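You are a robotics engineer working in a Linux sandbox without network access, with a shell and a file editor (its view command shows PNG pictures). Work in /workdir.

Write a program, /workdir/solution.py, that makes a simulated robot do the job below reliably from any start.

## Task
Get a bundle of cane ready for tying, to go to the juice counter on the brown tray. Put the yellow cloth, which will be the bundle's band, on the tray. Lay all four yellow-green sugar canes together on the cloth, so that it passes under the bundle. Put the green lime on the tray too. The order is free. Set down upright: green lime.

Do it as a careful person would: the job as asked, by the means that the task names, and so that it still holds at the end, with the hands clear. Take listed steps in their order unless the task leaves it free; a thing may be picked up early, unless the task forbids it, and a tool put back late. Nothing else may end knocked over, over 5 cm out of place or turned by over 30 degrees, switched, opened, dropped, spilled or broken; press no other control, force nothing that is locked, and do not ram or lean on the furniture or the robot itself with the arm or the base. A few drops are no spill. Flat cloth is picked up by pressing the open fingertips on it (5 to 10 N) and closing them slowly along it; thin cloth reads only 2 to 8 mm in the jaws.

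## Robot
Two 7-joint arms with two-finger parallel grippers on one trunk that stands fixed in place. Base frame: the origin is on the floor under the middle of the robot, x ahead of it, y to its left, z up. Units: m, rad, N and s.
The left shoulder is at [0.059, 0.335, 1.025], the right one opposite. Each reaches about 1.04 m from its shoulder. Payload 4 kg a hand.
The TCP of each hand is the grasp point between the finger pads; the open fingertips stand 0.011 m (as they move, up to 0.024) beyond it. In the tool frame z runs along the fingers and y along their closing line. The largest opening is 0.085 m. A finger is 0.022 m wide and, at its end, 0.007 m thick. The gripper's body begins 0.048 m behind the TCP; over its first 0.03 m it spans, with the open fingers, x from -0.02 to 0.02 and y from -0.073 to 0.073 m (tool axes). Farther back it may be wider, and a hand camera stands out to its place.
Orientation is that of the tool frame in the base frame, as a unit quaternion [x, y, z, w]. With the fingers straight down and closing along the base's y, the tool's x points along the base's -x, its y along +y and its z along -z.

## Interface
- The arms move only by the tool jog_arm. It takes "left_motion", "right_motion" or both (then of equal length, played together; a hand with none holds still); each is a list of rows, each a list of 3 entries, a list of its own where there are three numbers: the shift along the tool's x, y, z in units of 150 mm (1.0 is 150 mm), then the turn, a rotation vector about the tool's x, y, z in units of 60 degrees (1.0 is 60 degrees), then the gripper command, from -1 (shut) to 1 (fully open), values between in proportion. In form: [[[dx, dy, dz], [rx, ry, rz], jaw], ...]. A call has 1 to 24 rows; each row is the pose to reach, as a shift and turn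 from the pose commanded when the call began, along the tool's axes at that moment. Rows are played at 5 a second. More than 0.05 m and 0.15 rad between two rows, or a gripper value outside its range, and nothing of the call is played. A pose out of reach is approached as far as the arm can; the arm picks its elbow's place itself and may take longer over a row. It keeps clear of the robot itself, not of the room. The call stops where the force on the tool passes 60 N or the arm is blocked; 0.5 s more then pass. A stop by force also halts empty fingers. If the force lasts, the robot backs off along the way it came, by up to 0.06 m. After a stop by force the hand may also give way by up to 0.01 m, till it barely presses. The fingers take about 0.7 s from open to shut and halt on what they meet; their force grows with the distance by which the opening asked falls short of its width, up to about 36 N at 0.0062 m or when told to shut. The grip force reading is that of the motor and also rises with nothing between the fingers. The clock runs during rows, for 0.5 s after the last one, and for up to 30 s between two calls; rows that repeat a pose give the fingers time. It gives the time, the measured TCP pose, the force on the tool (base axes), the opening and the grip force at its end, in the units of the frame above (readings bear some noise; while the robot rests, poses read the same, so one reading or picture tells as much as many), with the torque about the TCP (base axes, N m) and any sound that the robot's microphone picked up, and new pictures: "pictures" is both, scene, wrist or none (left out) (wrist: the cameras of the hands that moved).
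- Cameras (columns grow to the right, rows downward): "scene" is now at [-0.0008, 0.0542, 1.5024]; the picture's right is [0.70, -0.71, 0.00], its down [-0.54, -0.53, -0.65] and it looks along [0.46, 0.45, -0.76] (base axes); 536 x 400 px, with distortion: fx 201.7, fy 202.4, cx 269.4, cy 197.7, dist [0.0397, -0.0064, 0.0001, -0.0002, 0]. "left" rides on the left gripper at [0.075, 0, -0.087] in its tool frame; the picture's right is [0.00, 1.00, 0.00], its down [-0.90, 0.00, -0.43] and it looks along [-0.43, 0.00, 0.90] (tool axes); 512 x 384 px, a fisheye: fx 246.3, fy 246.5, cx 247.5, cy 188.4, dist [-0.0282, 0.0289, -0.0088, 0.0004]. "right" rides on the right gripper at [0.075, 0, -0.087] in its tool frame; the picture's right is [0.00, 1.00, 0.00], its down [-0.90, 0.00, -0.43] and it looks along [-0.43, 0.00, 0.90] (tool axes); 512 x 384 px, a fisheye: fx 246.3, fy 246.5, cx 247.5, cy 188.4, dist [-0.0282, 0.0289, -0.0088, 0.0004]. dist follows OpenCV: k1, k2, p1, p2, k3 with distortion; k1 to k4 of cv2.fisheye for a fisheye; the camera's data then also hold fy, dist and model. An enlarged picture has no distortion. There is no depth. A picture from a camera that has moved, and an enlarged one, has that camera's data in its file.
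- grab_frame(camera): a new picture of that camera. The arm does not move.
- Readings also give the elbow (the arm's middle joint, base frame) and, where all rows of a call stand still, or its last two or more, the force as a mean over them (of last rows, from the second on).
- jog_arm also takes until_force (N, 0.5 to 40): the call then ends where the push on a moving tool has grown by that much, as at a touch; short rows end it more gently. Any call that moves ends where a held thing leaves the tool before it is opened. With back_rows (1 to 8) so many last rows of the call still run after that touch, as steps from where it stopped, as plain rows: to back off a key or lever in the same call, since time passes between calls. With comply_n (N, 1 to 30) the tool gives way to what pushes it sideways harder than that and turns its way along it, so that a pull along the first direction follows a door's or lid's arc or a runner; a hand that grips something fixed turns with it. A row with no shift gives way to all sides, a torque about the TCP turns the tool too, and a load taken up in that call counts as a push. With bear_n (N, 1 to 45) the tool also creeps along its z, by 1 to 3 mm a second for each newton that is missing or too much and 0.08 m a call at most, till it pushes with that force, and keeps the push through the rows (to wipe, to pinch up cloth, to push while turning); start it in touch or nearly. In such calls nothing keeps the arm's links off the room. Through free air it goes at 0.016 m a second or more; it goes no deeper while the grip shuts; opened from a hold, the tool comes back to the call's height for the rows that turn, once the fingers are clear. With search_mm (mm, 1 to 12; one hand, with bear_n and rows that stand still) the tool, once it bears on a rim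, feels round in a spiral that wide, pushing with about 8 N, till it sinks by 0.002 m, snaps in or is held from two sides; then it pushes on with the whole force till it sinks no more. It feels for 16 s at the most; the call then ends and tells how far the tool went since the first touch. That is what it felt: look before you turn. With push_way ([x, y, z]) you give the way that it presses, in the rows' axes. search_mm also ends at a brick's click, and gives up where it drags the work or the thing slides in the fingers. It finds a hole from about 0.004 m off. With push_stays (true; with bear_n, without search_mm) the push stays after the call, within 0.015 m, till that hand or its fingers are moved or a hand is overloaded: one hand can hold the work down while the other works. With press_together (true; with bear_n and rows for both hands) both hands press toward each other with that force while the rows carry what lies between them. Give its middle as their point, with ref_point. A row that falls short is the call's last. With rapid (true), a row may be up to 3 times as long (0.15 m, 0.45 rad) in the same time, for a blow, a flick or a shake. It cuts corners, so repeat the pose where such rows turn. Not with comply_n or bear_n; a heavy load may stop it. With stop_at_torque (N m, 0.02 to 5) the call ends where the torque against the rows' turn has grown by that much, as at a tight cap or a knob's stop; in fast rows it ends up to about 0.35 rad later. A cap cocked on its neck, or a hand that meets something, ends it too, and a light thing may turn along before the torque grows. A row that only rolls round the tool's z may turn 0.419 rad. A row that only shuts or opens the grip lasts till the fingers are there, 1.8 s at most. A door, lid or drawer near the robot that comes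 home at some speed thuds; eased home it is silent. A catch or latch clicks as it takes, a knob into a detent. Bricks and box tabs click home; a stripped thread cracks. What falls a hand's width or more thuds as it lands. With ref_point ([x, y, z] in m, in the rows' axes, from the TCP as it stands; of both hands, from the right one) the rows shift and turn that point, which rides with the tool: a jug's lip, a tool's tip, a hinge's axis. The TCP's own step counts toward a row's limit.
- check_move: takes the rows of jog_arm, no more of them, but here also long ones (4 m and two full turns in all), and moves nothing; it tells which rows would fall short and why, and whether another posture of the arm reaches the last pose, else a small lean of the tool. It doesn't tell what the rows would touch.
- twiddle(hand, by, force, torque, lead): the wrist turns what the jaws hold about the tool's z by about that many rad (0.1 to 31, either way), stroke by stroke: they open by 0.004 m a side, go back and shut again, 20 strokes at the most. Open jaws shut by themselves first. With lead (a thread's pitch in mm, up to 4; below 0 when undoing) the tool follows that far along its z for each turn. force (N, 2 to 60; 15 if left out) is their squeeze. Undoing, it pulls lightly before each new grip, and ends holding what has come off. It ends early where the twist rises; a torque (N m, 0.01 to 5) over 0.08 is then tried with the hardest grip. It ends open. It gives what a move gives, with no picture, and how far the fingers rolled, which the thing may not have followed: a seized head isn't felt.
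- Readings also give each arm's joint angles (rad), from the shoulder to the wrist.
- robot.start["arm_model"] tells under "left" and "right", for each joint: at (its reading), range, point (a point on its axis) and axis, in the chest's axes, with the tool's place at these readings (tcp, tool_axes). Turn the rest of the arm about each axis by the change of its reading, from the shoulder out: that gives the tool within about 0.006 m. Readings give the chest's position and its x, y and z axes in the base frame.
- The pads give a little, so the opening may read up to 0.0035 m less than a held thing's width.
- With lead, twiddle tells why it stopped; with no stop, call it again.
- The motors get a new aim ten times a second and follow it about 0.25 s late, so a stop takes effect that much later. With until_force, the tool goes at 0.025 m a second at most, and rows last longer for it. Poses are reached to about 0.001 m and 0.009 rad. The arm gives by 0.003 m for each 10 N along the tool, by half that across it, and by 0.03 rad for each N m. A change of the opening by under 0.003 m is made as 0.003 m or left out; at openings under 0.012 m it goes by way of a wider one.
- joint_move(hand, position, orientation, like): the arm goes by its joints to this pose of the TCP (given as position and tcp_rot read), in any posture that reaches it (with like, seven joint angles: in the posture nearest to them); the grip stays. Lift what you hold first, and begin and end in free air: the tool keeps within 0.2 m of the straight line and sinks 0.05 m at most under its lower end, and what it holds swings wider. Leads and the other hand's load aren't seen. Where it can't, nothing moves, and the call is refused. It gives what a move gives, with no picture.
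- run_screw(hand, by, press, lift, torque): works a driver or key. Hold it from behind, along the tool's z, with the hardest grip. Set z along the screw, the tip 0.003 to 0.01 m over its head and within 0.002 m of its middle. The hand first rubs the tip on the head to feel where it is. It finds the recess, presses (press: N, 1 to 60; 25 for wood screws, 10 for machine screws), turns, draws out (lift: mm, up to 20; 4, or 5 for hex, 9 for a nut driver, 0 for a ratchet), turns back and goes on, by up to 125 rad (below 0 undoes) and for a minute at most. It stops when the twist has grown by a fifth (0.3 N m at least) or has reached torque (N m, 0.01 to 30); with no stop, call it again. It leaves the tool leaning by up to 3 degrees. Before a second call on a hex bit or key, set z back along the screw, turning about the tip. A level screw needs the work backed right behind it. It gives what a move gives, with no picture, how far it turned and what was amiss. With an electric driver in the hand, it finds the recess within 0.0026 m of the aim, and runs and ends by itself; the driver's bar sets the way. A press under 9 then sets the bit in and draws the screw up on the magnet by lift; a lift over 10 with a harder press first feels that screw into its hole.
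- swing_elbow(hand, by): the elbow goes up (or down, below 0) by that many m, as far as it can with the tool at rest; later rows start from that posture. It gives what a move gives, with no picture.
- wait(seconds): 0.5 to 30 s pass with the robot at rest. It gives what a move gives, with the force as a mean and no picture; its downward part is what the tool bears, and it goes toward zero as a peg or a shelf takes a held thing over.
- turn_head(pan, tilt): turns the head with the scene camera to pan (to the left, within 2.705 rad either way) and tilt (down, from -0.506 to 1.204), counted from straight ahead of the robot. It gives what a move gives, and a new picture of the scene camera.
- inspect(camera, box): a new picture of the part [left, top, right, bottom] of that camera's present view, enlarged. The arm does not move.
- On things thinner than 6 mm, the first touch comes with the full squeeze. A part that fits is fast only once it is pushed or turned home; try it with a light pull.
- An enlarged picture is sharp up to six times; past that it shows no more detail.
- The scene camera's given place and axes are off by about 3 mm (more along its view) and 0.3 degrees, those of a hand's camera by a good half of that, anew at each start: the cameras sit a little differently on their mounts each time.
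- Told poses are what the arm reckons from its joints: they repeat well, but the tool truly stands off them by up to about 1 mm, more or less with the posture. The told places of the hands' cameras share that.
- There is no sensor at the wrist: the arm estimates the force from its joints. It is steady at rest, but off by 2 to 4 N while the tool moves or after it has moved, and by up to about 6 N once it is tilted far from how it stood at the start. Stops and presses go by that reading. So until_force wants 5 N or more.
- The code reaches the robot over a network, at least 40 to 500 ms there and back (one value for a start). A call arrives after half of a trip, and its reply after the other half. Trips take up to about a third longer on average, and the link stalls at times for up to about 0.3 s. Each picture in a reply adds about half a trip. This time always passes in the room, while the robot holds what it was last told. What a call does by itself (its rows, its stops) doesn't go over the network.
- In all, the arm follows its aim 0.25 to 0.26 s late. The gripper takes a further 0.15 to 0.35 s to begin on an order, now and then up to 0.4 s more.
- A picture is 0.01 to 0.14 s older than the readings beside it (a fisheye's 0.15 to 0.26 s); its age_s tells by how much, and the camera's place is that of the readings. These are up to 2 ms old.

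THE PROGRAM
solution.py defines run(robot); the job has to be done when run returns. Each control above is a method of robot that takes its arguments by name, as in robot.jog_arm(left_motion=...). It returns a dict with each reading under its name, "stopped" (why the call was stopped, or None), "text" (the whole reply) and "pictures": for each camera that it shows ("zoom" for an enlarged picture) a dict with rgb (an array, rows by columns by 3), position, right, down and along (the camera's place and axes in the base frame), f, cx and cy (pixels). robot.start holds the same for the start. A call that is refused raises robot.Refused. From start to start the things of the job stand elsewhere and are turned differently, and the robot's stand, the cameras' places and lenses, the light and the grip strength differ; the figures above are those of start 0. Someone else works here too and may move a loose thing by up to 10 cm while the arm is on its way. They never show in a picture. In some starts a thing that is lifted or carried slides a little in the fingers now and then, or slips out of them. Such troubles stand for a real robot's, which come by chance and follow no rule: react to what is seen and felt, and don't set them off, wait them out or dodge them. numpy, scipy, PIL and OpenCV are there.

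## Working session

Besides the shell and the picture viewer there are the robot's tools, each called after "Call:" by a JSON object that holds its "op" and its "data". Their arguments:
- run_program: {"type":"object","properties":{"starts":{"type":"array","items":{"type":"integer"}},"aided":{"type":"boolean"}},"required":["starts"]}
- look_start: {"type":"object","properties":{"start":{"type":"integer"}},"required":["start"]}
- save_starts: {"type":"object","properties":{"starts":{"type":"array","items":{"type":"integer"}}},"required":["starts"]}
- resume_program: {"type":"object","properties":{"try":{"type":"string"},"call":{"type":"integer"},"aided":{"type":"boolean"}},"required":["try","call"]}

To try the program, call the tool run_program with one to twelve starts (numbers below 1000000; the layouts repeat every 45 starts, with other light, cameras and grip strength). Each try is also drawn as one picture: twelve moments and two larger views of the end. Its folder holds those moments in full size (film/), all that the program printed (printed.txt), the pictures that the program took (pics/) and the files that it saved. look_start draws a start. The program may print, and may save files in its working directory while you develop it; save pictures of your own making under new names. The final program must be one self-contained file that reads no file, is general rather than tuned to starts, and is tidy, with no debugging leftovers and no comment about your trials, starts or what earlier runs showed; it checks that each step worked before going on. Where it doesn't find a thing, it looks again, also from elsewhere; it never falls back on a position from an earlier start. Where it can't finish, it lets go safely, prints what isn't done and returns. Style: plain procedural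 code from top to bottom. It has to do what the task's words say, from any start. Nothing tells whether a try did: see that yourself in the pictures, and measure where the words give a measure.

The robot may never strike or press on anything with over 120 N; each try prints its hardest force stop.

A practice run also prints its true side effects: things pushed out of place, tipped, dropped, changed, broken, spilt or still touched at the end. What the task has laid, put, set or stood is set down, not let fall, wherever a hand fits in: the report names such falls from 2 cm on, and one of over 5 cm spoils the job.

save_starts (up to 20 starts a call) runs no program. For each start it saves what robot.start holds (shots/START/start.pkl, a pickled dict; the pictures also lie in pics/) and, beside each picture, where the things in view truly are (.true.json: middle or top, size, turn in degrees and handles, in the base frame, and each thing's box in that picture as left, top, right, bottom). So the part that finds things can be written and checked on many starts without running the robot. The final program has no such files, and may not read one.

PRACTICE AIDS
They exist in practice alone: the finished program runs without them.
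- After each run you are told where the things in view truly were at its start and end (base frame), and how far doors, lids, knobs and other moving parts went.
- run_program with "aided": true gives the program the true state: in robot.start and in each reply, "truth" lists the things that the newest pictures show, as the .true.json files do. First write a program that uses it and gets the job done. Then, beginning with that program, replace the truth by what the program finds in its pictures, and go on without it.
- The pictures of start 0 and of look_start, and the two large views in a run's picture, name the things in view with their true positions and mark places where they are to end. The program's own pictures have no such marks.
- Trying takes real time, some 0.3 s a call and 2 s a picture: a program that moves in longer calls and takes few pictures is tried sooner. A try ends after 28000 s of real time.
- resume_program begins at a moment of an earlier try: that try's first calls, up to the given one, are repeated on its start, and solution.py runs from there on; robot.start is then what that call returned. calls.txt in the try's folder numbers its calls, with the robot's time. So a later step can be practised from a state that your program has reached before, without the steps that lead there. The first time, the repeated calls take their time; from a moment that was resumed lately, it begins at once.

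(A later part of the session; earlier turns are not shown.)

```bash
cd /workdir && head -c 29000 src/3_job.py
```

```text
# ---------------------------------------------------------------- keeping track of the things

def look(robot, hand, waypoint):
    move(robot, {hand: way_to(hand, waypoint)}, pictures="wrist")
    return latest_picture(hand)


def note_tray(tray):
    """Keep the tray, the hand that works at it, and the axis of it along which the canes are to lie."""
    if state["placer"] is None:
        state["placer"] = min(SIDE, key=lambda hand: apart(tray["at"], state["shoulder"][hand]))
        state["axis"] = radial(state["placer"], tray["at"])
        state["lime end"] = 1 if apart(tray["at"], state["shoulder"][state["placer"]]) < 0.7 else -1
    state["tray"] = tray
    state["axis"] += wrap(tray["yaw"] - state["axis"], np.pi / 2)


def note_canes(found, looked_at):
    """Put the canes found in place of the remembered ones, at the places where looked_at is true."""
    found = [cane for cane in found if looked_at(cane["at"])]
    state["canes"] = found + [cane for cane in state["canes"] if not looked_at(cane["at"])
                              and all(apart(cane["at"], new["at"]) > 0.025 for new in found)]
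    return found


def note_unknown(picture):
    """Take from a wide view the things whose places are not known."""
    near, reach = 0.72 * unit(state["ahead"]), 0.55
    tray = None if state["tray"] else find_tray(picture, near, reach)
    if tray and tray["shown"] > 0.4:
        note_tray(tray)
    cloth = None if state["cloth"] else find_cloth(picture, near, reach)
    if cloth and cloth["area"] > 0.25:
        state["cloth"] = cloth
    state["lime"] = state["lime"] or find_lime(picture, near, reach)
    for cane in find_canes(picture, near, reach):
        if not on_tray(cane["at"]) and all(apart(cane["at"], known["at"]) > 0.03 for known in state["canes"]):
            state["canes"].append(cane)


def search(robot, kind):
    """Look over the counter from one place after another until a thing of that kind is found."""
    canes_known = len(state["canes"])
    for camera, turn in (("scene", 0), ("left", 0.4), ("right", -0.4), ("scene", 0.5), ("scene", -0.5),
                         ("left", 0), ("right", 0)):
        move(robot, {hand: way_to(hand, standby(hand)) for hand in SIDE})
        if camera == "scene":
            state["reading"] = robot.turn_head(pan=state["ahead"] + turn, tilt=0.75)
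            note_unknown(latest_picture(camera))
        else:
            target = at_height(0.72 * unit(state["ahead"] + turn), COUNTER)
            note_unknown(look(robot, camera, looking_at(camera, target, radial(camera, target), 0.6, 0.42)))
        if len(state["canes"]) > canes_known if kind == "cane" else state[kind]:
            return
    raise Trouble(f"no {kind} is to be seen")


def look_at_tray(robot):
    """Clear the hands, with one of them over the tray, and note what lies on it."""
    for _ in range(4):
        if state["tray"] is None:
            search(robot, "tray")
        hand, expected = state["placer"], state["tray"]["at"]
        target = at_height(expected - 0.04 * unit(state["axis"]), COUNTER)
        paths = {hand: way_to(hand, looking_at(hand, target, state["axis"], 0.44, 0.34))}
        if np.linalg.norm(pose(OTHER[hand])[0] - standby(OTHER[hand])[0]) > 0.02:
            paths[OTHER[hand]] = way_to(OTHER[hand], standby(OTHER[hand]))
        move(robot, paths, pictures="wrist")
        picture = latest_picture(hand)
        tray = state["tray"] = find_tray(picture, expected, 0.15)
        if tray:
            note_tray(tray)
            if apart(tray["at"], expected) < 0.04:
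                break
    else:
        raise Trouble("the tray is not where it seemed to be")
    cloth, lime = find_cloth(picture, tray["at"], 0.2), find_lime(picture, tray["at"], 0.22)
    for kind, found in (("cloth", cloth), ("lime", lime)):
        if found and on_tray(found["at"], -0.04):
            state[kind] = found
        elif state[kind] and on_tray(state[kind]["at"]):
            state[kind] = None
    note_canes(find_canes(picture, tray["at"], 0.2), lambda point: on_tray(point, -0.03))


def found_again(picture, thing):
    """The thing as a close picture shows it. Someone may have moved it, or it may have rolled."""
    near = thing["at"]
    if thing["kind"] == "cane":
        canes = note_canes(find_canes(picture, near, 0.13), lambda point: apart(point, near) < 0.13)
        canes = [cane for cane in canes if apart(cane["at"], near) < 0.02 or not is_laid(cane)]
        found = min(canes, key=lambda cane: apart(cane["at"], near), default=None)
    elif thing["kind"] == "lime":
        found = state["lime"] = find_lime(picture, near, 0.15)
    else:
        found = state["cloth"] = find_cloth(picture, near, 0.15)
    if found is None:
        raise Trouble(f"the {thing['kind']} is not where it was")
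    return found


# ---------------------------------------------------------------- the places on the tray

def tray_axes():
    """Unit vectors along the laid canes, and across them away from the side that they come from."""
    return unit(state["axis"]), SIDE[state["placer"]] * unit(state["axis"] + np.pi / 2)


def tray_point(along, across, z):
    ahead, aside = tray_axes()
    return at_height(state["tray"]["at"] + along * ahead + across * aside, z)


def tray_is_crosswise():
    """Whether the canes lie along the tray's short side, which they only just fit."""
    return abs(wrap(state["tray"]["yaw"] - state["axis"], np.pi)) > np.pi / 4


def cloth_goal():
    along, across = (0, -0.06) if tray_is_crosswise() else (-0.04, 0)
    return tray_point(along * state["lime end"], across, TRAY_FLOOR + CLOTH_THICKNESS)


def lime_goal():
    along, across = (0.04, 0.125) if tray_is_crosswise() else (0.143, 0.075)
    return {"kind": "lime", "at": tray_point(along * state["lime end"], across, TRAY_FLOOR + LIME_RADIUS), "yaw": 0.0}


def band():
    """Middle and half width of the cloth where the canes' middles are to lie; None if it is not there."""
    cloth = state["cloth"]
    if cloth is None or not on_tray(cloth["middle"], 0.06):
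        return None
    line = cloth_goal() + np.arange(-0.2, 0.25, 0.002)[:, None] * tray_axes()[1]
    outline = cloth["outline"].astype(np.float32)
    chord = [point for point in line if cv2.pointPolygonTest(outline, (point[0], point[1]), False) > 0]
    return ((chord[0] + chord[-1]) / 2, apart(chord[0], chord[-1]) / 2) if len(chord) > 70 else None


def band_offsets(thing):
    """How far a thing lies from the band's middle, along and across the canes."""
    offset = thing["at"] - band()[0]
    return tuple(offset @ axis for axis in tray_axes())


def is_laid(cane):
    """Whether a cane lies straight across the cloth, inside the rim. A few corrections have to do."""
    if band() is None:
        return False
    along, across = band_offsets(cane)
    skew = abs(wrap(cane["yaw"] - state["axis"], np.pi))
    play = (0.009 if tray_is_crosswise() else 0.015) if state["corrections"] < 4 else 0.04
    return abs(across) < band()[1] - 0.012 and abs(along) < play and skew < 0.15


def free_slot(cane):
    """The farthest place on the band with room for this cane and the fingers; None if there is none."""
    middle, half_width = band()
    others = [other for other in state["canes"] if other is not cane]
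    for across in np.arange(min(1.5 * SLOT_PITCH, half_width - 0.016), 0.016 - min(half_width, 0.1), -0.002):
        slot = {"kind": "cane", "at": middle + across * tray_axes()[1] + CANE_RADIUS * UP, "yaw": state["axis"]}
        if all(box_distance(slot["at"], other) > SLOT_PITCH - CANE_RADIUS - 0.002 and gap(slot, other) > 0.004
               for other in others):
            return slot
    return None


def cloth_is_done():
    """Whether the cloth lies square in its place, or as near to that as sliding it gets, or under a cane."""
    cloth = state["cloth"]
    if band() is None:
        return False
    inside = all(on_tray(point) for point in cloth["outline"])
    square = abs(wrap(cloth["yaw"] - state["axis"], np.pi / 2)) < 0.2 and apart(cloth["at"], cloth_goal()) < 0.025
    return (inside and (square or state["slides"] >= 3)) or any(is_laid(cane) for cane in state["canes"])


def lime_is_done():
    """Whether the lime lies on the tray's floor and leaves room for the bundle."""
    lime = state["lime"]
    if lime is None or not on_tray(lime["at"], RIM_WIDTH + 0.015):
        return False
    along, across = band_offsets(lime) if band() else (1, 1)
    return abs(across) > 0.13 or abs(along) > 0.168


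def canes_are_done():
    across = [band_offsets(cane)[1] for cane in state["canes"] if is_laid(cane)]
    return len(across) >= CANES and np.ptp(across) < (CANES - 1) * 2 * CANE_RADIUS + 0.01


# ---------------------------------------------------------------- the cloth

def press_on(robot, hand, point, rotation, opening):
    """Set the fingertips lightly on the surface at the point."""
    waypoint = tips_at(point, rotation, opening)
    move(robot, {hand: [raised(waypoint, 0.05), raised(waypoint, 0.014)]})
    if lower(robot, hand, raised(waypoint, -0.012), 0.017) > 0.035:
        raise Trouble("something is under the fingertips")


def slide(robot, hand, start, end, heading, turn, opening):
    """Press the fingertips on what lies at start and take it along to end, turning it on the way."""
    tilt = max(least_tilt(hand, start, heading - turn / 2, 0.15), least_tilt(hand, end, heading + turn / 2, 0.15))
    if tilt > MOST_TILT:
        raise Trouble("that is out of reach")
    press_on(robot, hand, start, tool_frame(heading - turn / 2, tilt), opening)
    path = [tips_at(start + share * (end - start), tool_frame(heading + (share - 0.5) * turn, tilt), opening)
            for share in np.linspace(0.1, 1, 10)]
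    height = pose(hand)[0][2] - path[0][0][2]
    move(robot, {hand: [raised(waypoint, height) for waypoint in path]}, bear_n=5)


def corner_of(cloth, way):
    """The cloth's farthest point that way."""
    outline = cloth["outline"]
    return at_height(outline[np.argmax(outline @ way[:2])], cloth["at"][2])


def plan_pinch(hand, cloth, end):
    """The way to a corner on the side toward end, and the heading and tilt that close along its diagonal."""
    plans = []
    for preference, slant in ((0, 0.5), (0.3, -0.5)):
        way = unit(heading_of(end - cloth["middle"]) + slant * SIDE[hand])
        corner = corner_of(cloth, way)
        heading = radial(hand, corner)
        heading += wrap(heading_of(corner - cloth["middle"]) + np.pi / 2 - heading, np.pi)
        tilt = least_tilt(hand, corner, heading, 0.15)
        plans.append((tilt + preference, way, heading, tilt))
    cost, way, heading, tilt = min(plans, key=lambda plan: plan[0])
    if cost == np.inf:
        raise Trouble("the cloth is out of reach")
    return way, heading, tilt


def draw_cloth(robot):
    """Pinch the cloth by a corner and draw it over the rim onto the tray."""
    hand, near = state["placer"], state["cloth"]["middle"]
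    picture = look(robot, hand, looking_at(hand, near - 0.03 * unit(radial(hand, near)), radial(hand, near), 0.44, 0.3))
    cloth = found_again(picture, state["cloth"])
    if apart(cloth["middle"], near) > 0.04:
        return
    end = tray_point(local(cloth_goal(), state["tray"]["at"], state["axis"])[0], 0.095, TRAY_FLOOR + 0.008)
    way, heading, tilt = plan_pinch(hand, cloth, end)
    corner, rotation = corner_of(cloth, way), tool_frame(heading, tilt)
    diagonal = heading_of(corner - cloth["middle"])
    start = corner - PINCH_INSET * unit(diagonal)
    picture = look(robot, hand, tips_at(start - 0.065 * rotation[:, 2], rotation, 0.03))
    if apart(corner_of(found_again(picture, cloth), way), corner) > 0.015:
        raise Trouble("the cloth has been moved")

    press_on(robot, hand, start, rotation, 0.03)
    state["holder"] = hand
    move(robot, {hand: [(*pose(hand), opening) for opening in (0.02, 0.01, 0.0)]}, bear_n=7)
    if not holds(hand):
        raise Trouble("the pinch caught no cloth")

    turn = wrap(heading_of(tray_axes()[1]) - diagonal)
    path = [leaning(hand, at_height(start + share * (end - start), z), heading + turn * min(1, 1.3 * share))
            for share, z in ((0, COUNTER + 0.085), (0.3, COUNTER + 0.085), (0.65, TRAY_RIM + 0.012), (1, end[2]))]
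    move(robot, {hand: path}, step=0.025)
    set_jaws(robot, hand, 0.04)
    state["holder"] = None


def place_cloth(robot):
    """One step toward the cloth lying square on the tray."""
    if state["cloth"] is None:
        search(robot, "cloth")
        return
    hand, cloth = state["placer"], state["cloth"]
    if on_tray(cloth["middle"], RIM_WIDTH + 0.06) and state["slides"] < 3:
        state["slides"] += 1
        turn = wrap(state["axis"] - cloth["yaw"], np.pi / 2)
        slide(robot, hand, cloth["at"], cloth_goal(), radial(hand, cloth["at"]), turn, FULL_OPENING)
    else:
        state["slides"] = 0
        draw_cloth(robot)


# ---------------------------------------------------------------- carrying a cane or the lime

def heading_for(hand, thing):
    heading = radial(hand, thing["at"])
    return heading + wrap(thing["yaw"] - heading, np.pi) if thing["kind"] == "cane" else heading


def tilt_for(hand, thing):
    return least_tilt(hand, thing["at"], heading_for(hand, thing), LEAST_TILT[thing["kind"]])


def gripping(thing, heading, tilt, opening):
    """Waypoint with the pads at the thing's middle and the fingertips just clear of what it rests on."""
    radius, rotation = HALF_SIZE[thing["kind"]][1], tool_frame(heading, tilt)
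    depth = min(0.018, (radius - 0.003 - HALF_FINGER * np.sin(tilt)) / np.cos(tilt))
    return thing["at"] + (depth - fingertip_reach(2 * radius)) * rotation[:, 2], rotation, opening


def neighbours(thing):
    return [other for other in state["canes"] + [state["lime"], state["bottle"]] if other and other is not thing]


def finger_room(cane):
    """Free space beside a cane's middle."""
    return min([box_distance(cane["at"], other) for other in neighbours(cane)] + [0.1]) - CANE_RADIUS


def hand_room(lime, heading):
    """Free space round a hand that takes the lime; only the bottle is tall enough to meet its body."""
    outline = [(0.01, 0.042), (-0.02, 0.046), (-0.035, 0.066), (-0.07, 0.073), (-0.12, 0.06), (-0.2, 0.06)]
    points = np.array([lime["at"] + ahead * unit(heading) + side * aside * unit(heading + np.pi / 2)
                       for ahead, aside in outline for side in (-1, 1)])
    return min([box_distance(points if other["kind"] == "bottle" else points[:4], other).min()
                for other in neighbours(lime)] + [0.1])


def relay_place(thing, goal):
    """A free place on the counter, on the way to the tray, that suits both hands."""
    places = []
    for share in np.arange(0.1, 0.9, 0.04):
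        point = thing["at"] + share * (cloth_goal() - thing["at"])
        place = dict(goal, at=at_height(point, COUNTER + HALF_SIZE[thing["kind"]][1]))
        if all(gap(place, other) > 0.04 for other in neighbours(thing) + [state["tray"]]):
            spread = max(apart(point, state["shoulder"][hand]) for hand in SIDE)
            places.append((sum(tilt_for(hand, place) for hand in SIDE) + 0.3 * spread, place))
    return min(places, key=lambda option: option[0])[1] if places else None


def plan_carry(thing, goal, ready_hand=None):
    """The hand, heading and tilt to take a thing with, and where that hand is to set it down."""
    placer, lowest = state["placer"], LEAST_TILT[thing["kind"]]
    options = [(placer, goal, 0.0)]
    relay = relay_place(thing, goal)
    if relay:
        options.append((OTHER[placer], relay, 0.28 + max(tilt_for(placer, relay), tilt_for(placer, goal)) - lowest))
    plans = []
    for hand, end, extra in options:
        for turn in np.arange(-0.8, 0.81, 0.2) if thing["kind"] == "lime" else [0.0]:
            heading = heading_for(hand, thing) + turn
            tilt = max(least_tilt(hand, thing["at"], heading, lowest), tilt_for(hand, end))
            crowding = max(0, 0.02 - hand_room(thing, heading)) if thing["kind"] == "lime" else 0
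            cost = tilt + extra + 0.3 * abs(turn) + 30 * crowding - 0.15 * (hand == ready_hand)
            plans.append((cost, (hand, heading, tilt, end)))
    cost, plan = min(plans, key=lambda option: option[0])
    if cost == np.inf:
        raise Trouble(f"the {thing['kind']} is out of reach")
    return plan


def open_width(thing):
    """Opening that goes round the thing and between its neighbours."""
    if thing["kind"] == "lime":
        return 2 * LIME_RADIUS + 0.016
    return 2 * CANE_RADIUS + np.clip(finger_room(thing) - FINGER_THICKNESS, 0.006, 0.023)


def grasp(robot, hand, thing, heading, tilt):
    width = 2 * HALF_SIZE[thing["kind"]][1]
    waypoint = gripping(thing, heading, tilt, open_width(thing))
    move(robot, {hand: [raised(waypoint, width + 0.004)]})
    short = lower(robot, hand, waypoint, 0.003)
    if short > 0.75 * width:
        raise Trouble(f"the fingers did not get round the {thing['kind']}")
    thing["at"] = thing["at"] + max(short, 0) * UP
    state["holder"] = hand
    set_jaws(robot, hand, width - 0.014)
    if not holds(hand) or abs(opening_of(hand) - width) > 0.009:
        raise Trouble(f"the {thing['kind']} is not rightly in the jaws")


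def moved_with_tray(picture, goal):
    """The goal's new place if the picture shows that the tray has been moved, else None."""
    old = state["tray"]
    new = find_tray(picture, old["at"], 0.12)
    if new is None or new["missing"] > 0.08:
        return None
    shift, turn = apart(new["at"], old["at"]), wrap(new["yaw"] - old["yaw"], np.pi)
    if (shift < 0.015 and abs(turn) < 0.08) or shift > 0.12 or abs(turn) > 0.6:
        return None
    note_tray(new)
    offset = Rotation.from_rotvec(turn * UP).apply(goal["at"] - old["at"])
    return dict(goal, at=new["at"] + offset, yaw=goal["yaw"] + turn)


def carry(robot, hand, thing, heading, tilt, end):
    """Take the gripped thing low over the counter to its end, level all the way, and set it down."""
    kind, grip = thing["kind"], state["jaw"][hand]
    lifted = dict(thing, at=thing["at"] + CARRY_HEIGHT * UP)
    path = [gripping(lifted, heading, tilt, grip)]
    behind = local(thing["at"], state["tray"]["at"], state["axis"])[0] - 0.15
    if kind == "lime" and behind > 0:  # first come out from between the things at the back
        path.append(gripping(dict(lifted, at=lifted["at"] - min(behind, 0.14) * unit(heading)), heading, tilt, grip))
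    try:
        for _ in range(3):
            heading = heading_for(hand, end)
            path.append(gripping(dict(end, at=at_height(end["at"], lifted["at"][2])), heading, tilt, grip))
            move(robot, {hand: path}, step=0.03, pictures="wrist" if on_tray(end["at"]) else "none")
            if not holds(hand):
                raise Trouble(f"the {kind} has slipped out")
            landing, path = gripping(end, heading, tilt, grip), []
            end = on_tray(end["at"]) and moved_with_tray(latest_picture(hand), end)
            if not end:
                break
        lower(robot, hand, raised(landing, -0.004), 0.009)
    finally:
        position, rotation = pose(hand)
        thing.update(at=at_height(position, support_height(position) + HALF_SIZE[kind][1]),
                     yaw=heading_of(rotation[:, 0]))
    set_jaws(robot, hand, open_width(thing))
    state["holder"] = None


def roll_apart(robot, hand, cane):
    """Draw a cane away from the neighbour that leaves no room for a finger."""
    aside = unit(cane["yaw"] + np.pi / 2)
    top = cane["at"] + CANE_RADIUS * UP
    end = max((top + 0.025 * aside, top - 0.025 * aside),
              key=lambda point: min(box_distance(point, other) for other in neighbours(cane)))
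    slide(robot, hand, top, end, heading_for(hand, cane), 0.0, 0.0)


def bring(robot, thing, goal):
    """Carry a thing to its goal on the tray, or else to where the hand at the tray reaches it."""
    hand, heading, tilt, _ = plan_carry(thing, goal)
    picture = look(robot, hand, looking_at(hand, thing["at"], heading, tilt, 0.28))
    if thing["kind"] == "lime":
        state["bottle"] = find_bottle(picture, thing["at"], 0.22) or state["bottle"]
    thing = found_again(picture, thing)
    for _ in range(3):
        chosen, heading, tilt, end = plan_carry(thing, goal, hand)
        if chosen != hand:
            return
        if thing["kind"] == "cane" and finger_room(thing) < FINGER_THICKNESS + 0.002:
            roll_apart(robot, hand, thing)
            return
        above = raised(gripping(thing, heading, tilt, open_width(thing)), 0.06)
        move(robot, {hand: [above]}, pictures="wrist")
        before, thing = thing, found_again(latest_picture(hand), thing)
        if apart(thing["at"], before["at"]) < 0.012:
            break
    else:
        raise Trouble(f"the {thing['kind']} does not lie still")
    if thing["kind"] == "cane":
        heading = heading_for(hand, thing)
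    grasp(robot, hand, thing, heading, tilt)
    carry(robot, hand, thing, heading, tilt, end)


def place_lime(robot):
    """One step toward the lime standing on the tray."""
    if state["lime"] is None:
        search(robot, "lime")
    else:
        bring(robot, state["lime"], lime_goal())


def push_together(robot, canes):
    """Close the gaps between the laid canes with the shut fingertips, from one side and then the other."""
    hand, aside = state["placer"], tray_axes()[1]
    middle = at_height(band()[0], TRAY_FLOOR + 0.006)
    across = np.array([band_offsets(cane)[1] for cane in canes])
    centre = np.clip(across.mean(), -0.015, 0.015)
    for side, slack in ((-1, 0.004), (1, -0.006)):
        outer = max(side * across) + CANE_RADIUS + FINGER_THICKNESS
        inner = side * centre + len(canes) * CANE_RADIUS + FINGER_THICKNESS + slack
        if inner > outer - 0.002:
            continue
        start, end = middle + side * (outer + 0.011) * aside, middle + side * inner * aside
        tilt = min(least_tilt(hand, start, state["axis"], 0.15), MOST_TILT)
        rotation = tool_frame(state["axis"], tilt)
        move(robot, {hand: way_to(hand, tips_at(start + 0.06 * UP, rotation, 0)) + [tips_at(start + 0.03 * UP, rotation, 0)]})
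        if lower(robot, hand, tips_at(start, rotation, 0), 0.003) > 0.012:
            raise Trouble("there is no room beside the canes")
        move(robot, {hand: [tips_at(end, rotation, 0)]}, step=0.005, until_force=15)
        move(robot, {hand: [(pose(hand)[0] + 0.01 * side * aside, rotation, 0)]})


def place_canes(robot):
    """One step toward the four canes lying together on the cloth."""
    laid = [cane for cane in state["canes"] if is_laid(cane)]
    loose = [cane for cane in state["canes"] if not is_laid(cane)]
    if len(laid) >= CANES:
        push_together(robot, laid)
    elif not loose:
        search(robot, "cane")
    else:
        cane = min(loose, key=lambda cane: apart(cane["at"], band()[0]) + (finger_room(cane) < FINGER_THICKNESS))
        slot = free_slot(cane)
        if slot is None and laid:
            push_together(robot, laid)
        elif slot is None:
            raise Trouble("there is no room on the cloth")
        else:
            state["corrections"] += int(on_tray(cane["at"], RIM_WIDTH))
            bring(robot, cane, slot)


# ---------------------------------------------------------------- the job

def let_go(robot):
    """Set down on the spot whatever a hand still holds, and open it."""
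    hand, state["holder"] = state["holder"], None
    if hand is None or not holds(hand):
        return
    position, rotation, opening = here(hand)
    tips = position + fingertip_reach(opening) * rotation[:, 2]
    lower(robot, hand, tips_at(at_height(tips, COUNTER), rotation, opening), 1.0)
    set_jaws(robot, hand, min(opening_of(hand) + 0.02, FULL_OPENING))


def run(robot):
    start = robot.start
    shoulders = {hand: np.add(start["chest position"], start["arm_model"][hand]["point"][1]) for hand in SIDE}
    state.update(reading=start, shoulder=shoulders, ahead=start["head pan, tilt"][0], cast={},
                 jaw=dict.fromkeys(SIDE, FULL_OPENING), holder=None, placer=None, axis=None,
                 tray=None, cloth=None, lime=None, bottle=None, canes=[], slides=0, corrections=0)
    parts = [("the cloth on the tray", cloth_is_done, place_cloth),
             ("the lime on the tray", lime_is_done, place_lime),
             ("the canes together on the cloth", canes_are_done, place_canes)]
    tries_left = {place_cloth: 12, place_lime: 8, place_canes: 26}
    undone, troubles = parts, 0
    while troubles < 16:
        try:
            let_go(robot)
            look_at_tray(robot)
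            undone = [part for part in parts if not part[1]()]
            steps = [step for _, _, step in undone if tries_left[step] and (step is not place_canes or band())]
            if not steps:
                break
            tries_left[steps[0]] -= 1
            steps[0](robot)
        except (Trouble, robot.Refused) as trouble:
            print(f"{trouble}; looking again")
            troubles += 1
    try:
        let_go(robot)
        move(robot, {hand: way_to(hand, standby(hand)) for hand in SIDE})
    except (Trouble, robot.Refused) as trouble:
        print(f"the hands could not be drawn back: {trouble}")
    print("not done: " + ", ".join(name for name, _, _ in undone) if undone else "done")
```

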